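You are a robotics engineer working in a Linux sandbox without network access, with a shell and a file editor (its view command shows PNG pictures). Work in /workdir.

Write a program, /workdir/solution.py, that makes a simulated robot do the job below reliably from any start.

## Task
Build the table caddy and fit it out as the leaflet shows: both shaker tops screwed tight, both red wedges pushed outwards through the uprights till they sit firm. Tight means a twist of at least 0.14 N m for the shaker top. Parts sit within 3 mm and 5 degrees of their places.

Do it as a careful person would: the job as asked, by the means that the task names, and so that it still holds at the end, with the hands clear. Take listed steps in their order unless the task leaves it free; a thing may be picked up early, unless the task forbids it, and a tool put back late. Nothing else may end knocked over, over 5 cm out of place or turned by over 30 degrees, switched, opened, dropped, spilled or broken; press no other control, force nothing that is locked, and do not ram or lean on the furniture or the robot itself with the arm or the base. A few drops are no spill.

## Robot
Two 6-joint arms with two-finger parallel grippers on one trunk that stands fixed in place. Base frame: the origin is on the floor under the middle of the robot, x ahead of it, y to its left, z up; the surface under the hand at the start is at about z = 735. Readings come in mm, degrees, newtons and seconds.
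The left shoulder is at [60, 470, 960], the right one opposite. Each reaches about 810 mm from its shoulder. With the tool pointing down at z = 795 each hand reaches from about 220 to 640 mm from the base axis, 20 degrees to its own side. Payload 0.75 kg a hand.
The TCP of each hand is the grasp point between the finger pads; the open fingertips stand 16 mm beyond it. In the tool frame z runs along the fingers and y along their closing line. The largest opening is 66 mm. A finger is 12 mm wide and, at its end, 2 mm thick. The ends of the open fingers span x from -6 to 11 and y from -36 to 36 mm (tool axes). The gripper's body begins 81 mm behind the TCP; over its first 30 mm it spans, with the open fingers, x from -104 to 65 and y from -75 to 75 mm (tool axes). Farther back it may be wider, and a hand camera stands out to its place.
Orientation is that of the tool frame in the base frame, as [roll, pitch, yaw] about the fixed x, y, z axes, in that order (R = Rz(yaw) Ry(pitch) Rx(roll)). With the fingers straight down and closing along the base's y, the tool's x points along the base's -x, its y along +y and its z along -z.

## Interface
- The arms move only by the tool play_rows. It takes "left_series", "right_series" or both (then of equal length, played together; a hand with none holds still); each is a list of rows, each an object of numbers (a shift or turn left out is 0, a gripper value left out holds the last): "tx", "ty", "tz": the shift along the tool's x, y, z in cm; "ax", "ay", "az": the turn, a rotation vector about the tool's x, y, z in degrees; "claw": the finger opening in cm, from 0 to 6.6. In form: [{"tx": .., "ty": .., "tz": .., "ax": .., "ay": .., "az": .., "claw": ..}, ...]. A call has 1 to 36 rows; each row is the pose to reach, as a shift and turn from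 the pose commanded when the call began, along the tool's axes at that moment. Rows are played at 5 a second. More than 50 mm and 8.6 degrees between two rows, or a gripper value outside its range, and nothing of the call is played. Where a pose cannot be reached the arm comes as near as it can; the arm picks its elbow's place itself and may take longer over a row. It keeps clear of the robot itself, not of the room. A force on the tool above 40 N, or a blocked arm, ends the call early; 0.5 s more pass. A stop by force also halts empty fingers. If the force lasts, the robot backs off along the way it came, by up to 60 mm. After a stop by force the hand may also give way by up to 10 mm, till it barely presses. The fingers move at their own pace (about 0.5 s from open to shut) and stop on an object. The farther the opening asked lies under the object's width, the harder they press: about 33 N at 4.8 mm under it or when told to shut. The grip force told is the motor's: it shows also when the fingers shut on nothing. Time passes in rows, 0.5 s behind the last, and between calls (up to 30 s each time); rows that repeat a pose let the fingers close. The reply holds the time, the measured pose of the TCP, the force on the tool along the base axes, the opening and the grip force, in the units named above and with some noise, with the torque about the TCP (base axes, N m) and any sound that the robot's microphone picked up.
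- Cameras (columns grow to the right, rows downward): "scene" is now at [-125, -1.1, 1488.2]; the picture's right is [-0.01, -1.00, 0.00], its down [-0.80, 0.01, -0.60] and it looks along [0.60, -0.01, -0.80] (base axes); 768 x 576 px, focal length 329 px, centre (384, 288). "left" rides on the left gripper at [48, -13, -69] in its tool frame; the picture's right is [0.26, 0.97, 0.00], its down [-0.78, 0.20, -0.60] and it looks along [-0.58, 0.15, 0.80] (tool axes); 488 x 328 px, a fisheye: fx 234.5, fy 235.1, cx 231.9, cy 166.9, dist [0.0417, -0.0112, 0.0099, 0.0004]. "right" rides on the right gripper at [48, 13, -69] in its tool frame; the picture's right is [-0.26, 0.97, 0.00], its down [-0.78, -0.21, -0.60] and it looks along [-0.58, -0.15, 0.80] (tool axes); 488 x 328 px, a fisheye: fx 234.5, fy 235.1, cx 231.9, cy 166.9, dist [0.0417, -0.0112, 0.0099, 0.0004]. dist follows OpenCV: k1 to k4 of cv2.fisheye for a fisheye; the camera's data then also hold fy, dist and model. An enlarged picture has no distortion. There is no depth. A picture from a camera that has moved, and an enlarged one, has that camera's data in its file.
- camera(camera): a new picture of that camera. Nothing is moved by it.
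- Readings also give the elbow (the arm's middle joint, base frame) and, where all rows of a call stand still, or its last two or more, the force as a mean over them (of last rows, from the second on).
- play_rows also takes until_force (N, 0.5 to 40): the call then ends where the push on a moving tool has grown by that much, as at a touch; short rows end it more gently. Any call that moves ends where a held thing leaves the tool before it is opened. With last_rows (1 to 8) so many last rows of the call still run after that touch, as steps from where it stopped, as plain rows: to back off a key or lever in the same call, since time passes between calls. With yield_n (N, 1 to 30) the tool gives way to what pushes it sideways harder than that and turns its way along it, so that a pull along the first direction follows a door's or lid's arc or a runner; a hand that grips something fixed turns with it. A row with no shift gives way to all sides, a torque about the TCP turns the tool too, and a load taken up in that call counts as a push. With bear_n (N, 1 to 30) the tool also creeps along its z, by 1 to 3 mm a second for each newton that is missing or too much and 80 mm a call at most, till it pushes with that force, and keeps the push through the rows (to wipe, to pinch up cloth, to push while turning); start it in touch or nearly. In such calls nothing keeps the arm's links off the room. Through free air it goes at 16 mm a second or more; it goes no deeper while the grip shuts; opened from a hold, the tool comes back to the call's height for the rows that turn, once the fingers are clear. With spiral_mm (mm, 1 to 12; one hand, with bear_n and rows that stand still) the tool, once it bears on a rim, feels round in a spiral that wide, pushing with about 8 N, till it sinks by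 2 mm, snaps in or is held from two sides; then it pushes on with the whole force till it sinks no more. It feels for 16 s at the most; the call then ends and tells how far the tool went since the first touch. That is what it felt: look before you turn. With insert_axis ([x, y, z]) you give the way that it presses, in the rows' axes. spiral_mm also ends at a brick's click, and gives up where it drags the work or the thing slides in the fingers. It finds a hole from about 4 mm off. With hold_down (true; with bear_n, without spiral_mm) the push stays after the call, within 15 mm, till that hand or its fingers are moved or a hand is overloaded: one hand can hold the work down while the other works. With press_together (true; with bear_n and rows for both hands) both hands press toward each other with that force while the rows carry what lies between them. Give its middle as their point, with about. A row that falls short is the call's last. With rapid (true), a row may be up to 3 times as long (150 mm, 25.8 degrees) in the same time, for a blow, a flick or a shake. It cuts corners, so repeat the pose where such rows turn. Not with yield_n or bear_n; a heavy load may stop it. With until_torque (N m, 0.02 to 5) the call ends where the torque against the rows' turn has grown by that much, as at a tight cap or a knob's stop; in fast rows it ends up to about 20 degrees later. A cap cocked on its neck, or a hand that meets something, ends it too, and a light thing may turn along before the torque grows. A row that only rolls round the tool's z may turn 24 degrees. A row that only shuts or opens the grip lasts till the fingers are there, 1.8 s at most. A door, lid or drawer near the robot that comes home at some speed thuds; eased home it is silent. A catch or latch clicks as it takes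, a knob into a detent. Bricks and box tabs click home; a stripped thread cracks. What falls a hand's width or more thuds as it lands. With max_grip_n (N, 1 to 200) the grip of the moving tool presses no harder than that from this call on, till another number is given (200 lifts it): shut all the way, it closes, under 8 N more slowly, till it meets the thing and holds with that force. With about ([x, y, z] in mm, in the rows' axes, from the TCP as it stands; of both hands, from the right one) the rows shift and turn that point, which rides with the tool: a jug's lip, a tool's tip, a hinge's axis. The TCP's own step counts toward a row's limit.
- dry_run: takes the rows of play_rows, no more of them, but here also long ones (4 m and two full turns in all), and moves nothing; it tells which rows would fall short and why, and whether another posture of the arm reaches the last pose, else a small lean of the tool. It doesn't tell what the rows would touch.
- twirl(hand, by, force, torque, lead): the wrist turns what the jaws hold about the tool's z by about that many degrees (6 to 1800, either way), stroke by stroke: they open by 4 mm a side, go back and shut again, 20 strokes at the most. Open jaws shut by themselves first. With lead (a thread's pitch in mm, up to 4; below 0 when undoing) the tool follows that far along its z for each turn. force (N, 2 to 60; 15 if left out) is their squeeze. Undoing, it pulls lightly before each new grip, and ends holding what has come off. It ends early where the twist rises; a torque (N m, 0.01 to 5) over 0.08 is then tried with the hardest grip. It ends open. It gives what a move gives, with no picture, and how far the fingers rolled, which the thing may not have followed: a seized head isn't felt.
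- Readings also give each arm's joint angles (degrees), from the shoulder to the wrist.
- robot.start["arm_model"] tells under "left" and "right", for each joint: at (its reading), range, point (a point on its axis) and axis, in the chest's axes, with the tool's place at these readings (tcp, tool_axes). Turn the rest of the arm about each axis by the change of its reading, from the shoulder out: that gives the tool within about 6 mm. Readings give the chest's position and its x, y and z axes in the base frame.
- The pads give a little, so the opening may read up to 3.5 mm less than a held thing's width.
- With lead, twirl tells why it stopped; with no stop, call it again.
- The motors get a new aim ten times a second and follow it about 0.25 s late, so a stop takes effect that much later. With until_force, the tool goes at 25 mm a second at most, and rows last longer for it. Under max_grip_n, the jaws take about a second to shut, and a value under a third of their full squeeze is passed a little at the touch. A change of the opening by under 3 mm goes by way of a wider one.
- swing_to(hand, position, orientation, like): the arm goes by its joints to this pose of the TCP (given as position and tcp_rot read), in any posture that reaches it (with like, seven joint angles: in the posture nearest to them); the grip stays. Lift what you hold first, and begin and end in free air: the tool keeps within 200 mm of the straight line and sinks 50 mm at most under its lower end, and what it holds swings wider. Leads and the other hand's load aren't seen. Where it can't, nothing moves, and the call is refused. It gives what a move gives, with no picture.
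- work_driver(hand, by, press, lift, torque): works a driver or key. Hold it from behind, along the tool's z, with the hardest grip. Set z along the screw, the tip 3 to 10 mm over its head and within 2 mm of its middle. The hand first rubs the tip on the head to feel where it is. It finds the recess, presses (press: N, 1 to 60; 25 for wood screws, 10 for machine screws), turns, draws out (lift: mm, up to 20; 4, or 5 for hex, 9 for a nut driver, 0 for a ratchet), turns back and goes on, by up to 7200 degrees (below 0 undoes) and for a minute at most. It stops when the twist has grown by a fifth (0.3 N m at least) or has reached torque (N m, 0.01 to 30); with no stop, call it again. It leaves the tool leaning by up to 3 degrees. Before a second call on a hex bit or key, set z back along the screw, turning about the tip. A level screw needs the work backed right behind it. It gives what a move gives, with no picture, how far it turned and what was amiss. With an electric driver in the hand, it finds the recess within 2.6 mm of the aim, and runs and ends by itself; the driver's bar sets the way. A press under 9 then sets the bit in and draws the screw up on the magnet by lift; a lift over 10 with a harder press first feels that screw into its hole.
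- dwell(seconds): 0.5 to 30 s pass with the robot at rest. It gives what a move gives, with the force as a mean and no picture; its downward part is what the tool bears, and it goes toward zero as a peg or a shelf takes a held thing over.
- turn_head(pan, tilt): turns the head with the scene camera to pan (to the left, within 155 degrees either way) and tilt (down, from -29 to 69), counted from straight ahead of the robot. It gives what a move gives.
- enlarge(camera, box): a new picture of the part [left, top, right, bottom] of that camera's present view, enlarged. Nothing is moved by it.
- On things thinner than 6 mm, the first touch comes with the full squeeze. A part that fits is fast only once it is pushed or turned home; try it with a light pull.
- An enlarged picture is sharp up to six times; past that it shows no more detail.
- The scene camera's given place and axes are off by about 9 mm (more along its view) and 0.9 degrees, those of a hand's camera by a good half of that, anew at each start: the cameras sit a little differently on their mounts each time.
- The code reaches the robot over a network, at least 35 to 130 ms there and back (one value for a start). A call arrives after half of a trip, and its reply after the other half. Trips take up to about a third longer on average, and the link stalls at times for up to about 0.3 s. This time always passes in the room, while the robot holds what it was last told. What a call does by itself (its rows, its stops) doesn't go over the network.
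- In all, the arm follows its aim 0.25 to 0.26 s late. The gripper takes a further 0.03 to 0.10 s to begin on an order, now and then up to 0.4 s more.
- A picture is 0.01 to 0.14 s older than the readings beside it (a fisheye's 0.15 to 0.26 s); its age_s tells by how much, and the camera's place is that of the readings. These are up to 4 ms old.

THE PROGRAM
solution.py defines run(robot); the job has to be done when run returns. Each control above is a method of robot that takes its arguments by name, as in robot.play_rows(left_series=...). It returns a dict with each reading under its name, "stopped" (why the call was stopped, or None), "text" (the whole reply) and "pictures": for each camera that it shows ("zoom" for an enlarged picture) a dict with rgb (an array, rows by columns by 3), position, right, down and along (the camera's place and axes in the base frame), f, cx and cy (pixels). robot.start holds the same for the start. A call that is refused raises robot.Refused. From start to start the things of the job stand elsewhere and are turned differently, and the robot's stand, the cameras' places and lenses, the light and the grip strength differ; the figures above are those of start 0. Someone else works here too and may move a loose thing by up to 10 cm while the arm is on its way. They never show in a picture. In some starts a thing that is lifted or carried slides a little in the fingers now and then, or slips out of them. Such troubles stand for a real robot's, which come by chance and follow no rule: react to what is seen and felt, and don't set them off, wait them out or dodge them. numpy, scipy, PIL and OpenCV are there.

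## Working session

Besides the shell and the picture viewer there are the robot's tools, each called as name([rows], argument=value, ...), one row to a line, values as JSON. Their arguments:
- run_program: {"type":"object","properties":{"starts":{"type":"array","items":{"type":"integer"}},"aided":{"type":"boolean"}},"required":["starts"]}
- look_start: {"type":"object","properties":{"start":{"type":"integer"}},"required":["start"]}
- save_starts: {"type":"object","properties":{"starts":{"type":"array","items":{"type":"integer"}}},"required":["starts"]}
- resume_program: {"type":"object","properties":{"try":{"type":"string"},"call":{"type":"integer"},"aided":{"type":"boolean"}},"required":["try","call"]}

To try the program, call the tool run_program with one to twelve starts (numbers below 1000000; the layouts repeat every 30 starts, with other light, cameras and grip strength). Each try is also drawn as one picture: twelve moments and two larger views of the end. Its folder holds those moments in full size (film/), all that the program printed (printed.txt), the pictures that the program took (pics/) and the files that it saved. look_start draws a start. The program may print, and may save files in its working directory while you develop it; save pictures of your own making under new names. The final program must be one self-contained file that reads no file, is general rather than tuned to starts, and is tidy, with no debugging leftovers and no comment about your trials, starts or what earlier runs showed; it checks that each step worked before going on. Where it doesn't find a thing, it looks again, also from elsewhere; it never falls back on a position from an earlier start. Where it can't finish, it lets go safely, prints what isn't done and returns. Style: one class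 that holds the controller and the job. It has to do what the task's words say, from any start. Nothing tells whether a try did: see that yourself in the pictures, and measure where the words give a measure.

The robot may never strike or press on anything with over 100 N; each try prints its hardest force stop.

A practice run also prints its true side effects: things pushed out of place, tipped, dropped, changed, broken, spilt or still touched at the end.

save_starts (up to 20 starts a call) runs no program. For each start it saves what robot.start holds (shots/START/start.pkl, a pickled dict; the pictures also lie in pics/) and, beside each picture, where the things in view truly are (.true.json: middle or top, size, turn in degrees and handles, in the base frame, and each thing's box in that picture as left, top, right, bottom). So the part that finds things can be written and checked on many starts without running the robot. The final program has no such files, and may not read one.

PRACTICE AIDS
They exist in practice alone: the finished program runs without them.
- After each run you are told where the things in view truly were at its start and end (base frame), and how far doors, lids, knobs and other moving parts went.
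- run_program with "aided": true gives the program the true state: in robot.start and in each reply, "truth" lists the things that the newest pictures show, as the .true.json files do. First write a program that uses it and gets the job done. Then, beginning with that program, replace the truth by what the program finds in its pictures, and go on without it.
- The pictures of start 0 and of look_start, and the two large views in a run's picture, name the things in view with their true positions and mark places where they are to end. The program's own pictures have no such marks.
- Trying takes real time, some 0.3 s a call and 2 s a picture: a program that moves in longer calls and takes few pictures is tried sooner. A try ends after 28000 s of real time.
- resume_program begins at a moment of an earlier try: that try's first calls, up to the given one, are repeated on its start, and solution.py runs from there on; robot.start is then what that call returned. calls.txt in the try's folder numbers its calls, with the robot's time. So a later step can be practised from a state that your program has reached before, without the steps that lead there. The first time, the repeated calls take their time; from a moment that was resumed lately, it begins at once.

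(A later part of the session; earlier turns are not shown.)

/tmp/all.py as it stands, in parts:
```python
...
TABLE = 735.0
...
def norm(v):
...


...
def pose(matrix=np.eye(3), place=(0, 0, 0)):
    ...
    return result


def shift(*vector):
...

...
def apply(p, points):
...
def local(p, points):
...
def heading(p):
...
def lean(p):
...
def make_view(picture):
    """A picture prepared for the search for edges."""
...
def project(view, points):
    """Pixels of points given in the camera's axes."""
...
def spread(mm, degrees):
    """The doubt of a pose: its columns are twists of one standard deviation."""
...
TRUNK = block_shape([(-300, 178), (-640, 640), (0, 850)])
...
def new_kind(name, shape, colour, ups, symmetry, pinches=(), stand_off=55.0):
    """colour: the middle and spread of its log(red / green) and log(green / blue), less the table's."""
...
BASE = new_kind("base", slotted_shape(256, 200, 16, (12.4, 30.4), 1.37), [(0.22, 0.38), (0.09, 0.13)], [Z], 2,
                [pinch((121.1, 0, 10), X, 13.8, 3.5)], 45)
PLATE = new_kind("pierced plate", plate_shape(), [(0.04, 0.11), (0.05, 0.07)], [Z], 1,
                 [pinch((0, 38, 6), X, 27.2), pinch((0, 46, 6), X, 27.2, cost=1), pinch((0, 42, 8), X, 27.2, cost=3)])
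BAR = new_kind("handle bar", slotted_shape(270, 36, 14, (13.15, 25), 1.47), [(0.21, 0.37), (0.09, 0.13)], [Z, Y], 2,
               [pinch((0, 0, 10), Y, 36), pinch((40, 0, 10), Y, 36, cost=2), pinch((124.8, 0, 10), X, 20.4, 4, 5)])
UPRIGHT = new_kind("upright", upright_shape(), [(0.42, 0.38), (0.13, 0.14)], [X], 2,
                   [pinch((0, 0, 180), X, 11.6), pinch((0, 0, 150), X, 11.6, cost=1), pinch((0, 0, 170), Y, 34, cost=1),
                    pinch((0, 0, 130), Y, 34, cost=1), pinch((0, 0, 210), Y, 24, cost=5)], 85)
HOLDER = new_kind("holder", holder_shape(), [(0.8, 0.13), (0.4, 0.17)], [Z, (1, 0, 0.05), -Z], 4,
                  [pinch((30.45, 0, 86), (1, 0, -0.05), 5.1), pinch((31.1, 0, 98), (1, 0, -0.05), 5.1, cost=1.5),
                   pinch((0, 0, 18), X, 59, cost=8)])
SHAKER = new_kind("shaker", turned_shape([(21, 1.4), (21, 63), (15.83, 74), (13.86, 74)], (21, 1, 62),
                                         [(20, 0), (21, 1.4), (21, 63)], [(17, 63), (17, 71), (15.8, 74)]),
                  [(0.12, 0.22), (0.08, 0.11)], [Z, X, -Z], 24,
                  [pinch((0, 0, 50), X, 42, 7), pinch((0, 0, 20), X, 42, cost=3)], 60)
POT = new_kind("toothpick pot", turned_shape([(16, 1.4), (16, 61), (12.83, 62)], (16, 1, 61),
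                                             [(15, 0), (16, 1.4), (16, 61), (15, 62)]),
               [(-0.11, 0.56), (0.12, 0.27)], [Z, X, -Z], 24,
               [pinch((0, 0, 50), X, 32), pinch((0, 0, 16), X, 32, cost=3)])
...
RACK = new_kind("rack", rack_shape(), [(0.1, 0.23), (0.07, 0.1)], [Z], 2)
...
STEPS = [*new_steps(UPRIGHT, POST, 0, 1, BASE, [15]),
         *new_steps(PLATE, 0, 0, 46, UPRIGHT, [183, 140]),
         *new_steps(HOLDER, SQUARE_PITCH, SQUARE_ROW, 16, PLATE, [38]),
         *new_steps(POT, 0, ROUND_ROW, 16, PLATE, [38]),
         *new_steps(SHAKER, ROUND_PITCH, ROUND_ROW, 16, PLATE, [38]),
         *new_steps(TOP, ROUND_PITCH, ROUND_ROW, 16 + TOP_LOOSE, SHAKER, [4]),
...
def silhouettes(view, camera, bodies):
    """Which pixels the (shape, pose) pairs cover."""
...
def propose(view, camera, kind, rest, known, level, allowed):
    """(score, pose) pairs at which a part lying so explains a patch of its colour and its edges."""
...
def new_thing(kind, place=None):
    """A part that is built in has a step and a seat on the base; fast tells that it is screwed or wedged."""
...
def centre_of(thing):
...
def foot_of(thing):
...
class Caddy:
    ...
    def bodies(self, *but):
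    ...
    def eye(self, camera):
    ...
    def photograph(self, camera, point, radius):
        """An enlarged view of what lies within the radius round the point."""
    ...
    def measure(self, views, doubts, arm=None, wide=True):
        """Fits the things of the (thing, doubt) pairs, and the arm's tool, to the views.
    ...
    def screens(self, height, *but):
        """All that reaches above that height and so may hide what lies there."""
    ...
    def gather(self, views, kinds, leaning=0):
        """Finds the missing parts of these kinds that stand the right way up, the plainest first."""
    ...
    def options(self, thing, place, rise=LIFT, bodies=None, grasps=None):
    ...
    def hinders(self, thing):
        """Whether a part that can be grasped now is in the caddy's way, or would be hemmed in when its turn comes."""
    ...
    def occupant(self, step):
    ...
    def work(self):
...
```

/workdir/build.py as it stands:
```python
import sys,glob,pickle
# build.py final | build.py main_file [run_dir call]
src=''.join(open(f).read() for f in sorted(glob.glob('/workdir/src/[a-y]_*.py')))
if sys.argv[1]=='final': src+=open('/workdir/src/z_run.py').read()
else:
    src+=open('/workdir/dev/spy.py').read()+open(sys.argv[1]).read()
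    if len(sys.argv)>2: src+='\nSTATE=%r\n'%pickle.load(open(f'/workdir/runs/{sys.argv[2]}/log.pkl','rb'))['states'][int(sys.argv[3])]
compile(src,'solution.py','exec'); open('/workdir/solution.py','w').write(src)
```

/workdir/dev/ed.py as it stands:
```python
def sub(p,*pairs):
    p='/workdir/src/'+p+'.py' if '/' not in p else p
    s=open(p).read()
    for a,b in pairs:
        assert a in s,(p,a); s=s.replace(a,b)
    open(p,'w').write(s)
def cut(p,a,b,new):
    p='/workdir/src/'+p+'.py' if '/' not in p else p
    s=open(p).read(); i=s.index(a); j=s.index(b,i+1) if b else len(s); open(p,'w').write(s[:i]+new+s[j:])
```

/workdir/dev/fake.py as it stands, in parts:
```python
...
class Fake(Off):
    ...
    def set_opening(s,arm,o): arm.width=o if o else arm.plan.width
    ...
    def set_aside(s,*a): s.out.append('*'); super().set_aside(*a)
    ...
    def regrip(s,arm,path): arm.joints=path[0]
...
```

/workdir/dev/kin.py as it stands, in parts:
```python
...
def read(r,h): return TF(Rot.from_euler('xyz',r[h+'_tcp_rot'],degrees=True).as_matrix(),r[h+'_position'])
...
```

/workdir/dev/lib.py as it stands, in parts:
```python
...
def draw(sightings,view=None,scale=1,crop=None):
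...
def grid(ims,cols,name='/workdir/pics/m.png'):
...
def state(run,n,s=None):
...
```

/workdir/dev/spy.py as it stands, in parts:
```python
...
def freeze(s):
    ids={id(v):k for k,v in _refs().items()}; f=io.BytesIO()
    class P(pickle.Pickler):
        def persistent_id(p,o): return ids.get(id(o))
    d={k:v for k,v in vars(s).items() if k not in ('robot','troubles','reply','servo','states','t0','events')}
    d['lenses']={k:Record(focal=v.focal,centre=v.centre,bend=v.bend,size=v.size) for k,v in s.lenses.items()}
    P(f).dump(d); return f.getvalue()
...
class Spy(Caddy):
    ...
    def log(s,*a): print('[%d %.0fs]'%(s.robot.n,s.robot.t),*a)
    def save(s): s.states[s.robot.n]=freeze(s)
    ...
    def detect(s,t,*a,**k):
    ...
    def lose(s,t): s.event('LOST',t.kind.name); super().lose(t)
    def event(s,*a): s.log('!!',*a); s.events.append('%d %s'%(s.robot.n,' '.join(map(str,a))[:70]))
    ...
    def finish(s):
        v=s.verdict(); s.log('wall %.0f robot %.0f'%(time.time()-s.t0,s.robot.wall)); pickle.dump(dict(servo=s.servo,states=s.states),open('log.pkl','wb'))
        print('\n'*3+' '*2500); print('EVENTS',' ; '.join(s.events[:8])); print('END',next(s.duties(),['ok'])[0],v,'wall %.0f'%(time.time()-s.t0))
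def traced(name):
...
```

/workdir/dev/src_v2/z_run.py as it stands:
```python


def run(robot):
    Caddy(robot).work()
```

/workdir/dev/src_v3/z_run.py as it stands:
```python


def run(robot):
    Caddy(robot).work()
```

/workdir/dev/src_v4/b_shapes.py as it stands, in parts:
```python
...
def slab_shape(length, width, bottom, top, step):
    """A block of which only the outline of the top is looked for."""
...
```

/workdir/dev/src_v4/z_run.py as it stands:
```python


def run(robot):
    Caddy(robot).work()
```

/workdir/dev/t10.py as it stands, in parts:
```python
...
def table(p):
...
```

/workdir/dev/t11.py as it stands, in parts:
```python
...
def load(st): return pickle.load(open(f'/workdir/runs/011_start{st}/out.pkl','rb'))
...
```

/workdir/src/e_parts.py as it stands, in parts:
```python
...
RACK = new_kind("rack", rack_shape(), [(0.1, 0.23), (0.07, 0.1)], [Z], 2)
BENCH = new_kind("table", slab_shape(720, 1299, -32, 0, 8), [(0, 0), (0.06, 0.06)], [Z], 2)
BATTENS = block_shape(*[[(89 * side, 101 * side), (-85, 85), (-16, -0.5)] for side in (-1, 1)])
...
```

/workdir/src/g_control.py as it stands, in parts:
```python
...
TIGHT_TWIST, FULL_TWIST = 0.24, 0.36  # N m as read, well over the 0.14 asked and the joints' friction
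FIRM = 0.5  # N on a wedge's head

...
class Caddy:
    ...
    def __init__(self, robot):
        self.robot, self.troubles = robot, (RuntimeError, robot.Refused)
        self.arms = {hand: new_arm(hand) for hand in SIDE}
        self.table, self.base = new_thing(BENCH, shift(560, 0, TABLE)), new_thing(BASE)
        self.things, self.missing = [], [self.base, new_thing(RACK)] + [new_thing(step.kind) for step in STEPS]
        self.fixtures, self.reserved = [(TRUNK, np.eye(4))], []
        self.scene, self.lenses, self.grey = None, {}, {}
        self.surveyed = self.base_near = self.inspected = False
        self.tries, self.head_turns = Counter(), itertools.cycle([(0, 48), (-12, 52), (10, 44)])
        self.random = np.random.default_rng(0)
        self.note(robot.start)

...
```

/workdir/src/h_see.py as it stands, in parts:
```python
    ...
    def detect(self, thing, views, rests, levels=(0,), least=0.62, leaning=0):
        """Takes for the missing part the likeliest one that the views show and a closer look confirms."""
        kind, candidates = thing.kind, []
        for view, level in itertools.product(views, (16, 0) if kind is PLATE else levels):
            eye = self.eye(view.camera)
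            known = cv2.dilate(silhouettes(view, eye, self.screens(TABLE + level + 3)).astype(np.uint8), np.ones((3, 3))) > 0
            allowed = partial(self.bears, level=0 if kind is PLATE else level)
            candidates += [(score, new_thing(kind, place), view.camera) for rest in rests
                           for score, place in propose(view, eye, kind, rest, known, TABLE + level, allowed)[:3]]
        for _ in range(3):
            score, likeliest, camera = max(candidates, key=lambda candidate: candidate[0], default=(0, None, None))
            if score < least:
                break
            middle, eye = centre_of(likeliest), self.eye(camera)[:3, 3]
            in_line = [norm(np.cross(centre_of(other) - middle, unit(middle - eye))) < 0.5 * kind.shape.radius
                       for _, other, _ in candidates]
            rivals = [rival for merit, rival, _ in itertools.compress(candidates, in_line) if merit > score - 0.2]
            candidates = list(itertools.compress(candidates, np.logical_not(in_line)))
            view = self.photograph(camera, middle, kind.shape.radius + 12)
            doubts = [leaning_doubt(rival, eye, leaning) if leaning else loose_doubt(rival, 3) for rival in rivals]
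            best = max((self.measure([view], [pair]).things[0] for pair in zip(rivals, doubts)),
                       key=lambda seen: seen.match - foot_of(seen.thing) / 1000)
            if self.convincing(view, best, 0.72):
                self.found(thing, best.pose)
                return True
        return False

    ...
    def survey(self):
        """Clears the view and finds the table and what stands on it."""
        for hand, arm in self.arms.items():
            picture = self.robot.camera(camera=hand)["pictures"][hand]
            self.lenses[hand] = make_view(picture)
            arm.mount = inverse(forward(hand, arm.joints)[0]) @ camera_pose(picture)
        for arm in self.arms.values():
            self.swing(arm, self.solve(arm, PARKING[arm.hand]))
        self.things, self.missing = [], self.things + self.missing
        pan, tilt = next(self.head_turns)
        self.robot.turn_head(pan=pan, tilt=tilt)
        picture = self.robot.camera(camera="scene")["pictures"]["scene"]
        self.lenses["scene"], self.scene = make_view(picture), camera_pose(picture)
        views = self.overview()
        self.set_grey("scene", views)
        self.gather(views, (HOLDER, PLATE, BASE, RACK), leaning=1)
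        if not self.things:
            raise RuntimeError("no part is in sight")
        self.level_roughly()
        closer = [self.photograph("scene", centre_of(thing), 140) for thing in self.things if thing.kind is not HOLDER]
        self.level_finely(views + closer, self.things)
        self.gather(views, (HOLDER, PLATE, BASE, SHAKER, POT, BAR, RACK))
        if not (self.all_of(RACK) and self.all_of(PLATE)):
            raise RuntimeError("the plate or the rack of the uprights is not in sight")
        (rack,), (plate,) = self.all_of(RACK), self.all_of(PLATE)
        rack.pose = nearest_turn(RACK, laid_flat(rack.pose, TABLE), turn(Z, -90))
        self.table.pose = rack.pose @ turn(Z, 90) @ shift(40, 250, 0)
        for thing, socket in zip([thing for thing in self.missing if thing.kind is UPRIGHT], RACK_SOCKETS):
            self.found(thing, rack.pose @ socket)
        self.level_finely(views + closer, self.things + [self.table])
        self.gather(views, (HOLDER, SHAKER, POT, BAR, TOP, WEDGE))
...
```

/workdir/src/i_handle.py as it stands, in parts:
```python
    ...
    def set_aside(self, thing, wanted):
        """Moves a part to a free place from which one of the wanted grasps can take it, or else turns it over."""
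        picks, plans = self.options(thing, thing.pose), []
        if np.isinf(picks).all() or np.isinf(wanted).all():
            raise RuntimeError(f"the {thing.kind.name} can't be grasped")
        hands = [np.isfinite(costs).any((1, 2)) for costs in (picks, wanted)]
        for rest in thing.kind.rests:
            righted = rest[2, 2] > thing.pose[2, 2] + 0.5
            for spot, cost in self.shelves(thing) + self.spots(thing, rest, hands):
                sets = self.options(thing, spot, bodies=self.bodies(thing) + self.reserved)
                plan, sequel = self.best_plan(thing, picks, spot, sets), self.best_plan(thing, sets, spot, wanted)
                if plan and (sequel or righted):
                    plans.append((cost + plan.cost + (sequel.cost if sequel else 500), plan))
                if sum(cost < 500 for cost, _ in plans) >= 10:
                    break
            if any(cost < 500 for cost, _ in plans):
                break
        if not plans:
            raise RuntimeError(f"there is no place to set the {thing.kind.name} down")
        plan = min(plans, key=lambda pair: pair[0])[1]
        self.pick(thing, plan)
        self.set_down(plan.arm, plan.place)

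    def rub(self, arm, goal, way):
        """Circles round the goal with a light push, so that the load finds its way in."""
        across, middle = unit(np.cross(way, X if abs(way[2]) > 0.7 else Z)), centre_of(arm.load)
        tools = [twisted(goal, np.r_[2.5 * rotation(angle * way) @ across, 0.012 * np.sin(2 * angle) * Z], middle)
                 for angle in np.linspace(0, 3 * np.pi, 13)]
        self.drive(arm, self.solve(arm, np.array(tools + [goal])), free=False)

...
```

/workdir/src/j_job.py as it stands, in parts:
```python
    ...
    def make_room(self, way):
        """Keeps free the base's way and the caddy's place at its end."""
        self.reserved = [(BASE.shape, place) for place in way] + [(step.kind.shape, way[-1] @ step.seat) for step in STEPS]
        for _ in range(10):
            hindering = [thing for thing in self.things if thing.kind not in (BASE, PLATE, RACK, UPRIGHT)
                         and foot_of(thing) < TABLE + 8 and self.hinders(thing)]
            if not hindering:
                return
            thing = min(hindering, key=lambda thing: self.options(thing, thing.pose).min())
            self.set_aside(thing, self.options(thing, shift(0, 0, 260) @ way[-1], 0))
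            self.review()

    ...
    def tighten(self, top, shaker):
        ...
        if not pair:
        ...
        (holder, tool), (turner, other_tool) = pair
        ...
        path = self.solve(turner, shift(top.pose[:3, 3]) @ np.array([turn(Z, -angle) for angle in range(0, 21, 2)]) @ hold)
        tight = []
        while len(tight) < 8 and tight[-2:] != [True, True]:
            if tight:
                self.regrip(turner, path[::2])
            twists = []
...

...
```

```bash
cd /workdir && sed -n 186,197p src/b_shapes.py; cat > dev/leaf.py <<'EOF'
exec(open('/workdir/dev/lib.py').read())
import warnings; warnings.simplefilter('ignore')
def pic(run,pat,k):
    f=sorted(glob.glob(f'/workdir/runs/{run}/pics/*_{pat}.png'))[k]; d=json.load(open(f[:-3]+'json')); d['rgb']=cv2.imread(f)[:,:,::-1].copy(); return d
LEAF=new_kind("leaflet",slab_shape(297,420,-3,0,8),[(-0.07,-0.08),(0.06,0.08)],[(0.89,0,0.45)],1)
ims=[]
for run in sys.argv[1:]:
    s=state(run,60); v=make_view(pic(run,'scene',1)); v.camera='scene'; v.tint=v.tint-s.grey['scene']
    P=apply(s.table.pose,[[170,y,10] for y in range(-100,100,5)]); u,w=project(v,local(s.scene,P)).astype(int).T
    t0=time.time()
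    known=silhouettes(v,s.scene,s.screens(TABLE+3)[:1]+s.screens(TABLE+3)[2:])
    c=propose(v,s.scene,LEAF,LEAF.rests[0],known,TABLE,partial(s.bears,level=0))
    print(run,np.median(v.tint[w,u],0),np.median(v.lab[w,u,0]),[(round(a,2),local(s.table.pose,p[:3,3]).round(),round(heading(p))) for a,p in c[:2]],end=' ')
    if not c: print(); continue
    s.fixtures=s.fixtures[:1]
    t=new_thing(LEAF,c[0][1]); r=s.measure([v],[(t,spread([8,8,3],[1,4,2]))]); e=r.things[0]; t.pose=e.pose
    print('m %.2f n%d'%(e.match,e.count),local(s.table.pose,e.pose[:3,3]).round(),round(heading(e.pose)),round(lean(e.pose),1),round(foot_of(t)-TABLE,1),'%.1fs'%(time.time()-t0))
    ims.append(draw(r.sightings,v,2,15))
grid(ims,4)
EOF
python3 dev/leaf.py 033_start{2,5,12,16,19,21,23,25}
```

```text
def slab_shape(length, width, bottom, top, step):
    """A block of which only the outline of the top is looked for."""
    shape = block_shape([(-length / 2, length / 2), (-width / 2, width / 2), (bottom, top)])
    add_line(shape, rectangle(length, width, top), step)
    return shape


def rack_shape():
    shape = block_shape([(-70, 70), (-35, 35), (0, 18)])
    add_prism(shape, rectangle(139.8, 69.8, 0), rectangle(139.8, 69.8, 17.8), 4)
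    return shape

033_start2 [-0.03 -0.07] 89.36734 [(np.float64(1.2), array([326.,   3., 134.]), 170), (np.float64(1.09), array([186.,  36., 134.]), -9)] m 1.00 n52 [326.   3. 134.] 171 63.1 0.0 0.2s
033_start5 [-0.12 -0.12] 97.80295 [(np.float64(1.17), array([308., -73., 134.]), -176), (np.float64(1.09), array([171., -90., 134.]), 4)] m 1.00 n52 [309. -73. 134.] -176 63.2 -0.4 0.2s
033_start12 [-0.06 -0.09] 95.471756 [(np.float64(1.22), array([344.,   3., 134.]), 175), (np.float64(1.14), array([205.,  19., 134.]), -5)] m 1.00 n52 [344.   3. 134.] 175 63.4 -0.3 0.2s
033_start16 [-0.05 -0.08] 83.92172 [(np.float64(1.15), array([321., -10., 134.]), -173), (np.float64(1.08), array([175., -26., 134.]), 7)] m 1.00 n52 [321. -10. 134.] -173 63.0 -0.2 0.2s
033_start19 [-0.14 -0.12] 98.49379 [(np.float64(1.22), array([316., -73., 134.]), -174), (np.float64(1.03), array([169., -90., 134.]), 6)] m 1.00 n52 [316. -73. 134.] -174 63.1 -0.4 0.2s
033_start21 [-0.05 -0.07] 83.406296 [(np.float64(1.19), array([322., -42., 134.]), 174), (np.float64(1.12), array([178., -41., 134.]), -6)] m 1.00 n52 [322. -42. 134.] 174 63.1 0.1 0.2s
033_start23 [-0.07 -0.04] 90.14682 [(np.float64(1.22), array([304.,  63., 134.]), 169), (np.float64(1.11), array([163.,  95., 134.]), -12)] m 1.00 n51 [304.  63. 134.] 169 63.0 -0.4 0.2s
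033_start25 [-0.05 -0.06] 87.57132 [(np.float64(1.19), array([337.,  63., 134.]), -175), (np.float64(1.11), array([197.,  35., 134.]), 5)] m 0.98 n52 [337.  63. 134.] -175 63.3 -0.1 0.2s
```

```bash
cd /workdir && sed -i 's/^    if not c: print(); continue/    c=[x for x in c if abs(heading(x[1]))<40]/; s/,\[(round(a,2).*for a,p in c\[:2\]\],end/,end/; s/spread(\[8,8,3\],\[1,4,2\])/spread([12,8,6],[1,6,2])/' dev/leaf.py && python3 dev/leaf.py 033_start{2,5,12,16,19,21,23,25}
```

```text
033_start2 [-0.03 -0.07] 89.36734 m 1.00 n177 [183.  35. 140.] -9 59.4 9.1 0.3s
033_start5 [-0.12 -0.12] 97.80295 m 1.00 n171 [159. -90. 142.] 5 59.2 10.0 0.2s
033_start12 [-0.06 -0.09] 95.471756 m 1.00 n178 [200.  19. 140.] -5 59.2 8.8 0.2s
033_start16 [-0.05 -0.08] 83.92172 m 1.00 n178 [172. -26. 141.] 7 58.4 10.3 0.2s
033_start19 [-0.14 -0.12] 98.49379 m 1.00 n175 [165. -88. 143.] 6 58.9 11.1 0.2s
033_start21 [-0.05 -0.07] 83.406296 m 0.99 n174 [174. -40. 140.] -6 58.8 11.0 0.2s
033_start23 [-0.07 -0.04] 90.14682 m 1.00 n176 [159.  96. 141.] -11 59.4 9.8 0.2s
033_start25 [-0.05 -0.06] 87.57132 m 1.00 n178 [192.  35. 141.] 5 58.9 10.1 0.2s
```

```bash
cd /workdir && cat > /tmp/p2.py <<'EOF'
exec(open('dev/ed.py').read())
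sub('e_parts',('BENCH = new_kind','LEAFLET = new_kind("leaflet", slab_shape(297, 420, -16, 0, 8), [(-0.07, -0.08), (0.08, 0.08)], [(0.86, 0, 0.51)], 1)\nBENCH = new_kind'))
sub('h_see',('''        self.things, self.missing = [], self.things + self.missing
''','''        self.things, self.missing, self.fixtures = [], self.things + self.missing, self.fixtures[:1]
'''),
('''        self.gather(views, (HOLDER, PLATE, BASE, SHAKER, POT, BAR, RACK))
''','''        if self.detect(new_thing(LEAFLET), [self.photograph("scene", [780, 0, 875], 300)], LEAFLET.rests):
            self.fixtures.append((LEAFLET.shape, self.things.pop().pose))
        self.gather(views, (HOLDER, PLATE, BASE, SHAKER, POT, BAR, RACK))
'''),
('key=lambda seen: seen.match - foot_of(seen.thing) / 1000)','key=lambda seen: seen.match * seen.count / (seen.count + 5) - foot_of(seen.thing) / 1000)'))
sub('j_job',('''        tight = []
''','''        tight, twists = [], []
'''),('''            if tight:
                self.regrip(turner, path[::2])''','''            if twists:
                self.regrip(turner, path[:len(twists) + 1:2])'''))
sub('g_control',('FIRM = 0.5 ','FIRM = 2.0 '))
sub('i_handle',('''        if np.isinf(picks).all() or np.isinf(wanted).all():
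            raise RuntimeError(f"the {thing.kind.name} can't be grasped")
''','''        if np.isinf(wanted).all():
            raise RuntimeError(f"no hand can bring the {thing.kind.name} to its place")
        if np.isinf(picks).all():
            return self.uncover(thing)
'''),
('''    def rub(self, arm, goal, way):''','''    def movable(self):
        """The small parts that are not built in."""
        return [thing for thing in self.things if thing.kind not in (BASE, PLATE, RACK, UPRIGHT) and thing.step is None]

    def clear_away(self, thing):
        self.set_aside(thing, self.options(thing, shift(0, 0, 260) @ self.station, 0))

    def uncover(self, thing):
        """Clears away a neighbour that keeps the hands from a part."""
        for other in sorted(self.movable(), key=lambda other: norm(centre_of(other) - centre_of(thing)))[:4]:
            if np.isfinite([self.options(other, other.pose).min(),
                            self.options(thing, thing.pose, bodies=self.bodies(thing, other)).min()]).all():
                return self.clear_away(other)
        self.lose(thing)
        raise RuntimeError(f"the {thing.kind.name} can't be grasped")

    def rub(self, arm, goal, way):'''))
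sub('j_job',('''            hindering = [thing for thing in self.things if thing.kind not in (BASE, PLATE, RACK, UPRIGHT)
                         and foot_of(thing) < TABLE + 8 and self.hinders(thing)]
''','''            hindering = [thing for thing in self.movable() if foot_of(thing) < TABLE + 8 and self.hinders(thing)]
'''),('''            thing = min(hindering, key=lambda thing: self.options(thing, thing.pose).min())
            self.set_aside(thing, self.options(thing, shift(0, 0, 260) @ way[-1], 0))
''','''            self.clear_away(min(hindering, key=lambda thing: self.options(thing, thing.pose).min()))
'''),('''        self.reserved = [(BASE.shape''','''        self.station = way[-1]
        self.reserved = [(BASE.shape'''))
sub('g_control',('self.fixtures, self.reserved = [(TRUNK, np.eye(4))], []','self.fixtures, self.reserved, self.station = [(TRUNK, np.eye(4))], [], None'))
EOF
python3 /tmp/p2.py; cat > dev/m11.py <<'EOF'
# rehearsal of drops: the harness lets go of loads on the way
def main(s):
    rs=np.random.default_rng(int(abs(s.robot.start['left_position'][0]*1000+s.robot.start['right_position'][1]*77))+SEED)
    todo=[STEPS[i].name for i in rs.choice(POOL,N,replace=False)]; s.log('sabotage',todo)
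    cur=[None]; inst=s.install
    def install(st): cur[0]=st; inst(st); cur[0]=None
    s.install=install
    def screw(st): s.occupant(st).fast=True
    s.screw=screw
    trav=s.travel; drv=s.drive
    def travel(arm,goal,*a,**k):
        st=cur[0]
        if not(arm.load is not None and st and st.name in todo and arm.load.kind is st.kind): return trav(arm,goal,*a,**k)
        todo.remove(st.name)
        def drive(arm,path,*a,**k):
            s.drive=drv; n=rs.integers(1,len(path)+1); drv(arm,path[:n],*a,**k)
            s.event('DROP',st.name,'%d/%d'%(n,len(path)),local(s.base.pose,arm.load.pose[:3,3]).round())
            s.set_opening(arm,arm.width+4); s.set_opening(arm,0); s.save(); raise RuntimeError('dropped')
        s.drive=drive
        try: trav(arm,goal,*a,**k)
        finally: s.drive=drv
    s.travel=travel
    s.work()
SEED,N,POOL=0,3,list(range(13))
EOF
python3 - <<'EOF'
exec(open('/workdir/dev/ed.py').read())
sub('/workdir/dev/spy.py',("if k not in ('robot','troubles','reply','servo','states','t0','events')}","if k not in ('robot','troubles','reply','servo','states','t0','events') and not callable(v)}"),
("' ; '.join(s.events[:8])","' ; '.join(e[:60] for e in s.events if 'dropped' not in e)[:900]"),("' '*2500","' '*1200"))
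EOF
export OMP_NUM_THREADS=1; python3 dev/fake.py "[1,24]"; python3 build.py dev/m11.py
```

```text
1 (395,40,-80 2s) *Rto2 *Lba0 *Rwe2 Lba0 Rup5 Rup3 Lpl2 Lho0 Lho2 Rpo0 Rsh2 Rsh0 Rto2 Rto0 Lba1 Rwe4 Rwe1 3190 16s
24 Lpl0 (395,-50,-100 1s) *Lho0 *Rba0 Rba0 Rup3 Rup1 Lpl4 Rho3 *Lho0 Rho0 Rpo1 Rsh1 Rsh2 Rto1 Rto2 Rba1 Rwe2 Rwe0 3093 24s
```

```bash
cd /workdir && sed -i "s/' '\*1200/' '*2500/" dev/spy.py && python3 build.py dev/m11.py
```

```text
(no output)
```

run_program(starts=[2,30,31,33,34,36,37,38,39,40,41,44], aided=true)

```text
start 2: the program ran to its end; ended at 392 s after 286 calls; force stops 0; side effects: none; picture: runs/034_start2/film.png
truly, at the start (base frame, mm): caddy base middle [457.0, -4.0, 743.0], turned -11.0 degrees; pierced plate middle [465.0, 300.0, 755.0], turned -90.0 degrees; handle bar middle [229.0, -36.0, 742.0], turned 93.0 degrees; dark upright middle [520.0, -210.0, 852.0], turned -90.0 degrees; red wedge middle [348.0, -434.0, 743.0], turned -71.0 degrees; lacquered holder middle [290.0, 257.0, 794.0], turned -178.0 degrees; spice shaker middle [616.0, -321.0, 772.0], turned 138.0 degrees; dark upright middle [520.0, -290.0, 852.0], turned -90.0 degrees; red wedge middle [539.0, -380.0, 743.0], turned 153.0 degrees; lacquered holder middle [300.0, 454.0, 794.0], turned 170.0 degrees; spice shaker middle [346.0, -327.0, 772.0], turned -36.0 degrees; toothpick pot middle [329.0, -236.0, 766.0], turned 45.0 degrees; shaker top middle [259.0, -461.0, 743.0], turned 41.0 degrees; shaker top middle [498.0, -441.0, 743.0], turned 27.0 degrees
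truly, at the end (base frame, mm): caddy base middle [396.0, -15.0, 743.0], turned -87.0 degrees; pierced plate middle [543.0, 109.0, 754.0], turned -81.0 degrees; handle bar middle [392.0, -569.0, 742.0], turned -171.0 degrees; dark upright middle [400.0, -123.0, 850.0], turned -88.0 degrees; red wedge middle [348.0, -434.0, 743.0], turned -71.0 degrees; lacquered holder middle [290.0, 257.0, 794.0], turned -178.0 degrees; spice shaker middle [616.0, -321.0, 772.0], turned 138.0 degrees; dark upright middle [391.0, 93.0, 850.0], turned -87.0 degrees; red wedge middle [539.0, -380.0, 743.0], turned 153.0 degrees; lacquered holder middle [300.0, 454.0, 794.0], turned 170.0 degrees; spice shaker middle [346.0, -327.0, 772.0], turned -36.0 degrees; toothpick pot middle [329.0, -236.0, 766.0], turned 45.0 degrees; shaker top middle [259.0, -461.0, 743.0], turned 41.0 degrees; shaker top middle [498.0, -441.0, 743.0], turned 27.0 degrees
                                                                                                                                                                                                                                                                                                                                                                                                                                                                                                                                                                                                                                                                                                                                                                                                                                                                                                                                                                                                                                                                                                                                                                                                                                                                                                                                                                                                                                                                                                            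                                                                                                                                                                                                                                                                                                                                                                                   
EVENTS 210 DROP pierced plate 16/27 [-117.  150.  265.] ; 223 LOST pierced plate ; 229 LOST pierced plate ; 229 the pierced plate can't be grasped ['install', 'choose', ; 242 LOST pierced plate ; 242 the pierced plate can't be grasped ['install', 'choose', ; 255 LOST pierced plate ; 255 the pierced plate can't be grasped ['install', 'choose', ; 268 LOST pierced plate ; 268 the pierced plate can't be grasped ['install', 'choose', ; 281 LOST pierced plate ; 281 the pierced plate can't be grasped ['install', 'choose',
END pierced plate up0.7 up1.7 pl197.7/6 ho275.3 ho356.1 po218.9 sh375.4 sh243.7 to521.1 to394.8 ba584.4/84 we-472.5(527.8)/60 we+271.5(359.2)/120 wall 494

start 30: the program ran to its end; ended at 913 s after 625 calls; force stops 0; side effects: tc shaker is still touched; picture: runs/034_start30/film.png
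truly, at the start (base frame, mm): caddy base middle [587.0, -61.0, 743.0], turned -90.0 degrees; pierced plate middle [565.0, 250.0, 755.0], turned -90.0 degrees; handle bar middle [423.0, -51.0, 742.0], turned -91.0 degrees; dark upright middle [620.0, -260.0, 852.0], turned -90.0 degrees; red wedge middle [525.0, -382.0, 743.0], turned 33.0 degrees; lacquered holder middle [407.0, 280.0, 794.0], turned 86.0 degrees; spice shaker middle [628.0, -562.0, 772.0], turned -108.0 degrees; dark upright middle [620.0, -340.0, 852.0], turned -90.0 degrees; red wedge middle [406.0, -504.0, 743.0], turned -125.0 degrees; lacquered holder middle [399.0, 405.0, 794.0], turned 159.0 degrees; spice shaker middle [445.0, -294.0, 772.0], turned 180.0 degrees; toothpick pot middle [428.0, -438.0, 766.0], turned 24.0 degrees; shaker top middle [526.0, -270.0, 743.0], turned 98.0 degrees; shaker top middle [369.0, -270.0, 743.0], turned -23.0 degrees
truly, at the end (base frame, mm): caddy base middle [414.0, -27.0, 743.0], turned -92.0 degrees; pierced plate middle [414.0, -27.0, 785.0], turned -93.0 degrees; handle bar middle [513.0, -539.0, 742.0], turned 47.0 degrees; dark upright middle [409.0, -135.0, 850.0], turned -93.0 degrees; red wedge middle [525.0, -382.0, 743.0], turned 33.0 degrees; lacquered holder middle [469.0, -76.0, 810.0], turned 87.0 degrees; spice shaker middle [361.0, 42.0, 788.0], turned -8.0 degrees; dark upright middle [418.0, 81.0, 850.0], turned -93.0 degrees; red wedge middle [406.0, -504.0, 743.0], turned -125.0 degrees; lacquered holder middle [473.0, 16.0, 810.0], turned 88.0 degrees; spice shaker middle [88.0, -59.0, 177.0], turned -20.0 degrees; toothpick pot middle [358.0, -24.0, 782.0], turned 133.0 degrees; shaker top middle [526.0, -270.0, 743.0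], turned 98.0 degrees; shaker top middle [369.0, -270.0, 743.0], turned -23.0 degrees
                                                                                                                                                                                                                                                                                                                                                                                                                                                                                                                                                                                                                                                                                                                                                                                                                                                                                                                                                                                                                                                                                                                                                                                                                                                                                                                                                                                                                                                                                                                                                                                                                                                                                                                                                                                                                                                                                                                                                      
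EVENTS 392 DROP right shaker 31/45 [ 208. -114.  115.] ; 410 LOST shaker ; 453 LOST shaker ; 454 the shaker is not where it was ['install', 'pick', 'take ; 487 LOST shaker ; 488 the shaker is not where it was ['install', 'choose', 'se ; 522 LOST shaker ; 523 the shaker is not where it was ['install', 'choose', 'se ; 564 LOST shaker ; 565 the shaker is not where it was ['install', 'choose', 'se ; 613 LOST shaker ; 614 the shaker is not where it was ['install', 'choose', 'se
END right shaker up0.2 up1.2 pl0.0 ho1.1 ho1.1 po1.0 sh1.3 sh133.1 to321.2 to196.6 ba553.7/41 we-451.4(508.9)/55 we+250.4(343.4)/125 wall 1077

start 31: the program ran to its end; ended at 434 s after 292 calls; force stops 0; side effects: none; picture: runs/034_start31/film.png
truly, at the start (base frame, mm): caddy base middle [491.0, 106.0, 743.0], turned -99.0 degrees; pierced plate middle [515.0, 400.0, 755.0], turned -90.0 degrees; handle bar middle [335.0, 100.0, 742.0], turned -90.0 degrees; dark upright middle [570.0, -110.0, 852.0], turned -90.0 degrees; red wedge middle [290.0, -289.0, 743.0], turned 44.0 degrees; lacquered holder middle [310.0, 373.0, 794.0], turned -163.0 degrees; spice shaker middle [385.0, -177.0, 772.0], turned 52.0 degrees; dark upright middle [570.0, -190.0, 852.0], turned -90.0 degrees; red wedge middle [496.0, -94.0, 743.0], turned 96.0 degrees; lacquered holder middle [334.0, 535.0, 794.0], turned -79.0 degrees; spice shaker middle [513.0, -313.0, 772.0], turned 61.0 degrees; toothpick pot middle [492.0, -233.0, 766.0], turned -168.0 degrees; shaker top middle [266.0, 89.0, 743.0], turned -56.0 degrees; shaker top middle [499.0, -167.0, 743.0], turned -120.0 degrees
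truly, at the end (base frame, mm): caddy base middle [401.0, 21.0, 743.0], turned -89.0 degrees; pierced plate middle [515.0, 400.0, 755.0], turned -90.0 degrees; handle bar middle [449.0, 665.0, 742.0], turned -1.0 degrees; dark upright middle [399.0, 129.0, 850.0], turned -88.0 degrees; red wedge middle [290.0, -289.0, 743.0], turned 44.0 degrees; lacquered holder middle [310.0, 373.0, 794.0], turned -163.0 degrees; spice shaker middle [385.0, -177.0, 772.0], turned 52.0 degrees; dark upright middle [484.0, -6.0, 757.0], turned 90.0 degrees; red wedge middle [444.0, -418.0, 743.0], turned -110.0 degrees; lacquered holder middle [334.0, 535.0, 794.0], turned -79.0 degrees; spice shaker middle [513.0, -313.0, 772.0], turned 61.0 degrees; toothpick pot middle [492.0, -233.0, 766.0], turned -168.0 degrees; shaker top middle [402.0, -310.0, 743.0], turned -97.0 degrees; shaker top middle [499.0, -167.0, 743.0], turned -120.0 degrees
                                                                                                                                                                                                                                                                                                                                                                                                                                                                                                                                                                                                                                                                                                                                                                                                                                                                                                                                                                                                                                                                                                                                                                                                                                                                                                                                                                                                                                                                                                               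                                                                                                                                                                                                                                                               
EVENTS 177 DROP left upright 6/23 [165.  87.  74.] ; 191 LOST upright ; 193 the upright is not where it was ['install', 'pick', 'tak ; 235 LOST upright ; 235 the upright can't be grasped ['install', 'choose', 'set_ ; 246 LOST upright ; 246 the upright can't be grasped ['install', 'choose', 'set_ ; 256 LOST upright ; 256 the upright can't be grasped ['install', 'choose', 'set_ ; 266 LOST upright ; 266 the upright can't be grasped ['install', 'choose', 'set_ ; 277 LOST upright ; 277 the upright can't be grasped ['install', 'choose', 'set_ ; 288 LOST upright ; 288 the upright can't be grasped ['install', 'choose', 'set_
END right upright up0.1 up115.6/90 pl396.9 ho339.0/16 ho424.3/16 po293.1 sh266.7 sh137.6 to307.5 to210.8 ba672.0/88 we-408.5(469.5)/47 we+207.5(310.8)/133 wall 483

start 33: the program ran to its end; ended at 296 s after 115 calls; force stops 0; side effects: none; picture: runs/034_start33/film.png
truly, at the start (base frame, mm): caddy base middle [526.0, -109.0, 743.0], turned 13.0 degrees; pierced plate middle [515.0, 200.0, 755.0], turned -90.0 degrees; handle bar middle [337.0, -96.0, 742.0], turned -89.0 degrees; dark upright middle [570.0, -310.0, 852.0], turned -90.0 degrees; red wedge middle [324.0, -332.0, 743.0], turned 42.0 degrees; lacquered holder middle [323.0, 126.0, 794.0], turned -86.0 degrees; spice shaker middle [647.0, -301.0, 772.0], turned -87.0 degrees; dark upright middle [570.0, -390.0, 852.0], turned -90.0 degrees; red wedge middle [470.0, -370.0, 743.0], turned 145.0 degrees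; lacquered holder middle [325.0, 271.0, 794.0], turned -87.0 degrees; spice shaker middle [403.0, -482.0, 772.0], turned -21.0 degrees; toothpick pot middle [484.0, -282.0, 766.0], turned -150.0 degrees; shaker top middle [402.0, -310.0, 743.0], turned 177.0 degrees; shaker top middle [487.0, -558.0, 743.0], turned 119.0 degrees
truly, at the end (base frame, mm): caddy base middle [526.0, -109.0, 743.0], turned 13.0 degrees; pierced plate middle [515.0, 229.0, 755.0], turned -90.0 degrees; handle bar middle [337.0, -96.0, 742.0], turned -89.0 degrees; dark upright middle [570.0, -310.0, 852.0], turned -90.0 degrees; red wedge middle [324.0, -332.0, 743.0], turned 42.0 degrees; lacquered holder middle [323.0, 126.0, 794.0], turned -86.0 degrees; spice shaker middle [647.0, -301.0, 772.0], turned -87.0 degrees; dark upright middle [570.0, -390.0, 852.0], turned -90.0 degrees; red wedge middle [470.0, -370.0, 743.0], turned 145.0 degrees; lacquered holder middle [325.0, 271.0, 794.0], turned -87.0 degrees; spice shaker middle [403.0, -482.0, 772.0], turned -21.0 degrees; toothpick pot middle [484.0, -282.0, 766.0], turned -150.0 degrees; shaker top middle [402.0, -310.0, 743.0], turned 177.0 degrees; shaker top middle [487.0, -558.0, 743.0], turned 119.0 degrees
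                                                                                                                                                                                                                                                                                                                                                                                                                                                                                                                                                                                                                                                                                                                                                                                                                                                                                                                                                                                                                                                                                                                                                                                                                                                                                                                                                                                                                                                                                                                                                                                                                                                                                                                                                                                                                                                                                                                                                                                                                                           
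EVENTS 92 there is no place to build the caddy ['shift_plate'] ; 97 there is no place to build the caddy ['shift_plate'] ; 101 there is no place to build the caddy ['shift_plate'] ; 105 there is no place to build the caddy ['shift_plate'] ; 109 there is no place to build the caddy ['shift_plate'] ; 113 there is no place to build the caddy ['shift_plate']
END drawing the base near up233.5/77 up231.3/77 pl339.5/77 ho383.0/9 ho346.5/9 po230.0 sh270.9 sh305.1 to332.3 to258.1 ba265.5/78 we-213.8(379.6)/132 we+146.5(301.6)/151 wall 390

start 34: the program ran to its end; ended at 950 s after 692 calls; force stops 0; side effects: none; picture: runs/034_start34/film.png
truly, at the start (base frame, mm): caddy base middle [533.0, -81.0, 743.0], turned 84.0 degrees; pierced plate middle [515.0, 250.0, 755.0], turned -90.0 degrees; handle bar middle [349.0, -80.0, 742.0], turned -83.0 degrees; dark upright middle [570.0, -260.0, 852.0], turned -90.0 degrees; red wedge middle [510.0, -290.0, 743.0], turned -105.0 degrees; lacquered holder middle [324.0, 115.0, 794.0], turned 89.0 degrees; spice shaker middle [406.0, -325.0, 772.0], turned -173.0 degrees; dark upright middle [570.0, -340.0, 852.0], turned -90.0 degrees; red wedge middle [474.0, -467.0, 743.0], turned -64.0 degrees; lacquered holder middle [343.0, 282.0, 794.0], turned 60.0 degrees; spice shaker middle [486.0, -382.0, 772.0], turned -29.0 degrees; toothpick pot middle [339.0, -299.0, 766.0], turned 14.0 degrees; shaker top middle [327.0, -386.0, 743.0], turned -41.0 degrees; shaker top middle [630.0, -469.0, 743.0], turned -104.0 degrees
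truly, at the end (base frame, mm): caddy base middle [395.0, -21.0, 743.0], turned 91.0 degrees; pierced plate middle [395.0, -20.0, 785.0], turned -89.0 degrees; handle bar middle [418.0, -565.0, 742.0], turned -19.0 degrees; dark upright middle [396.0, -129.0, 850.0], turned -89.0 degrees; red wedge middle [510.0, -290.0, 743.0], turned -105.0 degrees; lacquered holder middle [453.0, 26.0, 810.0], turned 91.0 degrees; spice shaker middle [340.0, -87.0, 788.0], turned 18.0 degrees; dark upright middle [393.0, 87.0, 850.0], turned -89.0 degrees; red wedge middle [474.0, -467.0, 743.0], turned -64.0 degrees; lacquered holder middle [454.0, -66.0, 810.0], turned -89.0 degrees; spice shaker middle [339.0, 46.0, 788.0], turned 91.0 degrees; toothpick pot middle [338.0, -21.0, 782.0], turned 127.0 degrees; shaker top middle [385.0, -232.0, 743.0], turned -128.0 degrees; shaker top middle [630.0, -469.0, 743.0], turned -104.0 degrees
                                                                                                                                                                                                                                                                                                                                                                                                                                                                                                                                                                                                                                                                                                                                                                                                                                                                                                                                                                                                                                                                                                                                                                                                                                                                                                                                                                                                                                                                                                                 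                                                                                                                                                                                                                                                                                                                                                                           
EVENTS 195 DROP right upright 2/13 [229. 159.  29.] ; 500 DROP left shaker top 17/52 [273. -60.  75.] ; 519 LOST shaker top ; 526 LOST shaker top ; 528 the shaker top is not where it was ['install', 'pick', ' ; 549 LOST shaker top ; 551 the shaker top is not where it was ['install', 'pick', ' ; 628 the left shaker top does not go in ['install', 'fit_in'] ; 655 LOST shaker top ; 657 the shaker top is not where it was ['install', 'pick', ' ; 678 LOST shaker top ; 680 the shaker top is not where it was ['install', 'pick', '
END left shaker top up0.1 up0.9 pl1.0 ho1.8 ho1.2 po1.4 sh2.3 sh1.0 to291.3/180 to170.9/180 ba575.4/70 we-371.5(436.1)/164 we+170.5(285.0)/16 wall 1047

start 36: the program ran to its end; ended at 1244 s after 858 calls; force stops 0; side effects: none; picture: runs/034_start36/film.png
truly, at the start (base frame, mm): caddy base middle [514.0, -40.0, 743.0], turned 170.0 degrees; pierced plate middle [515.0, 300.0, 755.0], turned -90.0 degrees; handle bar middle [300.0, -34.0, 742.0], turned -96.0 degrees; dark upright middle [570.0, -210.0, 852.0], turned -90.0 degrees; red wedge middle [502.0, -353.0, 743.0], turned 120.0 degrees; lacquered holder middle [320.0, 228.0, 794.0], turned 135.0 degrees; spice shaker middle [295.0, -273.0, 772.0], turned -69.0 degrees; dark upright middle [570.0, -290.0, 852.0], turned -90.0 degrees; red wedge middle [440.0, -340.0, 743.0], turned -4.0 degrees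; lacquered holder middle [314.0, 349.0, 794.0], turned 25.0 degrees; spice shaker middle [685.0, -373.0, 772.0], turned 18.0 degrees; toothpick pot middle [438.0, -214.0, 766.0], turned -78.0 degrees; shaker top middle [471.0, -452.0, 743.0], turned -25.0 degrees; shaker top middle [377.0, -464.0, 743.0], turned 126.0 degrees
truly, at the end (base frame, mm): caddy base middle [391.0, 11.0, 743.0], turned -88.0 degrees; pierced plate middle [391.0, 11.0, 785.0], turned -88.0 degrees; handle bar middle [391.0, 11.0, 928.0], turned -88.0 degrees; dark upright middle [395.0, -97.0, 850.0], turned -88.0 degrees; red wedge middle [388.0, 114.0, 943.0], turned 92.0 degrees; lacquered holder middle [445.0, 60.0, 810.0], turned -178.0 degrees; spice shaker middle [337.0, -56.0, 788.0], turned 124.0 degrees; dark upright middle [388.0, 119.0, 850.0], turned -88.0 degrees; red wedge middle [395.0, -91.0, 943.0], turned -87.0 degrees; lacquered holder middle [449.0, -33.0, 810.0], turned -88.0 degrees; spice shaker middle [334.0, 76.0, 788.0], turned 20.0 degrees; toothpick pot middle [335.0, 10.0, 782.0], turned -55.0 degrees; shaker top middle [337.0, -56.0, 829.0], turned 5.0 degrees; shaker top middle [334.0, 76.0, 829.0], turned 77.0 degrees
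                                                                                                                                                                                                                                                                                                                                                                                                                                                                                                                                                                                                                                                                                                                                                                                                                                                                                                                                                                                                                                                                                                                                                                                                                                                                                                                                                                                                                                                                                                                                                                                                                                                                                                                                                                                                                                                                                                                                                                                                                                                                                                                                                                                      
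EVENTS 203 DROP pierced plate 6/24 [-220.  147.  118.] ; 216 LOST pierced plate ; 322 DROP right holder 18/26 [ -7.  94. 196.] ; 337 LOST holder ; 553 the right hand missed its grasp ['install', 'pick', 'tak ; 569 LOST shaker ; 584 DROP right shaker 8/43 [254. -47.  57.] ; 602 LOST shaker
END ok up0.8 up0.2 pl0.0 ho1.7 ho0.6 po1.0 sh1.6 sh1.0 to5.9 to5.8 ba0.0 we+2.5(2.6) we+1.6(1.6) wall 1238

start 37: the program ran to its end; ended at 1242 s after 829 calls; force stops 0; side effects: none; picture: runs/034_start37/film.png
truly, at the start (base frame, mm): caddy base middle [481.0, 50.0, 743.0], turned -18.0 degrees; pierced plate middle [515.0, 350.0, 755.0], turned -90.0 degrees; handle bar middle [272.0, 33.0, 742.0], turned 88.0 degrees; dark upright middle [570.0, -160.0, 852.0], turned -90.0 degrees; red wedge middle [276.0, -250.0, 743.0], turned -110.0 degrees; lacquered holder middle [338.0, 280.0, 794.0], turned -117.0 degrees; spice shaker middle [553.0, -357.0, 772.0], turned -28.0 degrees; dark upright middle [570.0, -240.0, 852.0], turned -90.0 degrees; red wedge middle [667.0, -132.0, 743.0], turned -141.0 degrees; lacquered holder middle [335.0, 495.0, 794.0], turned 110.0 degrees; spice shaker middle [421.0, -235.0, 772.0], turned 14.0 degrees; toothpick pot middle [427.0, -298.0, 766.0], turned 33.0 degrees; shaker top middle [661.0, -395.0, 743.0], turned -10.0 degrees; shaker top middle [416.0, -390.0, 743.0], turned -16.0 degrees
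truly, at the end (base frame, mm): caddy base middle [405.0, 33.0, 743.0], turned -80.0 degrees; pierced plate middle [405.0, 33.0, 785.0], turned -80.0 degrees; handle bar middle [512.0, 594.0, 742.0], turned -13.0 degrees; dark upright middle [424.0, -74.0, 850.0], turned -80.0 degrees; red wedge middle [276.0, -250.0, 743.0], turned -110.0 degrees; lacquered holder middle [470.0, -4.0, 810.0], turned -80.0 degrees; spice shaker middle [278.0, -94.0, 756.0], turned 114.0 degrees; dark upright middle [385.0, 139.0, 850.0], turned -80.0 degrees; red wedge middle [667.0, -132.0, 743.0], turned -141.0 degrees; lacquered holder middle [454.0, 87.0, 810.0], turned -80.0 degrees; spice shaker middle [338.0, 88.0, 788.0], turned -81.0 degrees; toothpick pot middle [350.0, 22.0, 782.0], turned 24.0 degrees; shaker top middle [661.0, -395.0, 743.0], turned -10.0 degrees; shaker top middle [416.0, -390.0, 743.0], turned -16.0 degrees
                                                                                                                                                                                                                                                                                                                                                                                                                                                                                                                                                                                                                                                                                                                                                                                                                                                                                                                                                                                                                                                                                                                                                                                                                                                                                                                                                                                                                                                                                                                    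                                                                                                                                                                                                
EVENTS 104 LOST base ; 303 DROP right holder 1/35 [-256.  -20.   39.] ; 318 LOST holder ; 414 DROP left shaker 43/64 [136. -65. 131.] ; 431 LOST shaker ; 492 the shaker is not seen in the fingers ['install', 'pick' ; 570 LOST shaker ; 571 the shaker is not where it was ['install', 'choose', 'se ; 648 LOST shaker ; 649 the shaker is not where it was ['install', 'choose', 'se ; 686 LOST shaker ; 687 the shaker is not where it was ['install', 'pick', 'take ; 727 LOST shaker ; 728 the shaker is not where it was ['install', 'pick', 'take ; 780 LOST shaker ; 781 the shaker is not where it was ['install', 'choose', 'se ; 817 LOST shaker ; 818 the shaker is not where it was ['install', 'pick', 'take
END right shaker up1.3 up0.7 pl0.0 ho1.5 ho1.8 po1.3 sh0.5 sh101.0/90 to491.1 to361.6 ba600.6/67 we-308.5(433.3)/119 we+155.8(308.7)/30 wall 1316

start 38: the program ran to its end; ended at 1268 s after 887 calls; force stops 0; side effects: none; picture: runs/034_start38/film.png
truly, at the start (base frame, mm): caddy base middle [539.0, 19.0, 743.0], turned 3.0 degrees; pierced plate middle [515.0, 300.0, 755.0], turned -90.0 degrees; handle bar middle [319.0, -5.0, 742.0], turned 95.0 degrees; dark upright middle [570.0, -210.0, 852.0], turned -90.0 degrees; red wedge middle [454.0, -231.0, 743.0], turned -55.0 degrees; lacquered holder middle [340.0, 204.0, 794.0], turned -31.0 degrees; spice shaker middle [414.0, -389.0, 772.0], turned -118.0 degrees; dark upright middle [570.0, -290.0, 852.0], turned -90.0 degrees; red wedge middle [515.0, -387.0, 743.0], turned -101.0 degrees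; lacquered holder middle [334.0, 359.0, 794.0], turned -148.0 degrees; spice shaker middle [482.0, -316.0, 772.0], turned -88.0 degrees; toothpick pot middle [393.0, -280.0, 766.0], turned 35.0 degrees; shaker top middle [476.0, -137.0, 743.0], turned 52.0 degrees; shaker top middle [740.0, -275.0, 743.0], turned 162.0 degrees
truly, at the end (base frame, mm): caddy base middle [389.0, -9.0, 743.0], turned -79.0 degrees; pierced plate middle [389.0, -10.0, 785.0], turned -79.0 degrees; handle bar middle [389.0, -10.0, 928.0], turned -79.0 degrees; dark upright middle [410.0, -116.0, 850.0], turned -79.0 degrees; red wedge middle [369.0, 91.0, 943.0], turned 100.0 degrees; lacquered holder middle [453.0, -44.0, 810.0], turned 11.0 degrees; spice shaker middle [321.0, 45.0, 788.0], turned 70.0 degrees; dark upright middle [368.0, 96.0, 850.0], turned -79.0 degrees; red wedge middle [409.0, -110.0, 943.0], turned -77.0 degrees; lacquered holder middle [435.0, 46.0, 810.0], turned 101.0 degrees; spice shaker middle [347.0, -86.0, 788.0], turned 87.0 degrees; toothpick pot middle [335.0, -20.0, 782.0], turned 23.0 degrees; shaker top middle [321.0, 45.0, 829.0], turned 131.0 degrees; shaker top middle [347.0, -86.0, 829.0], turned 177.0 degrees
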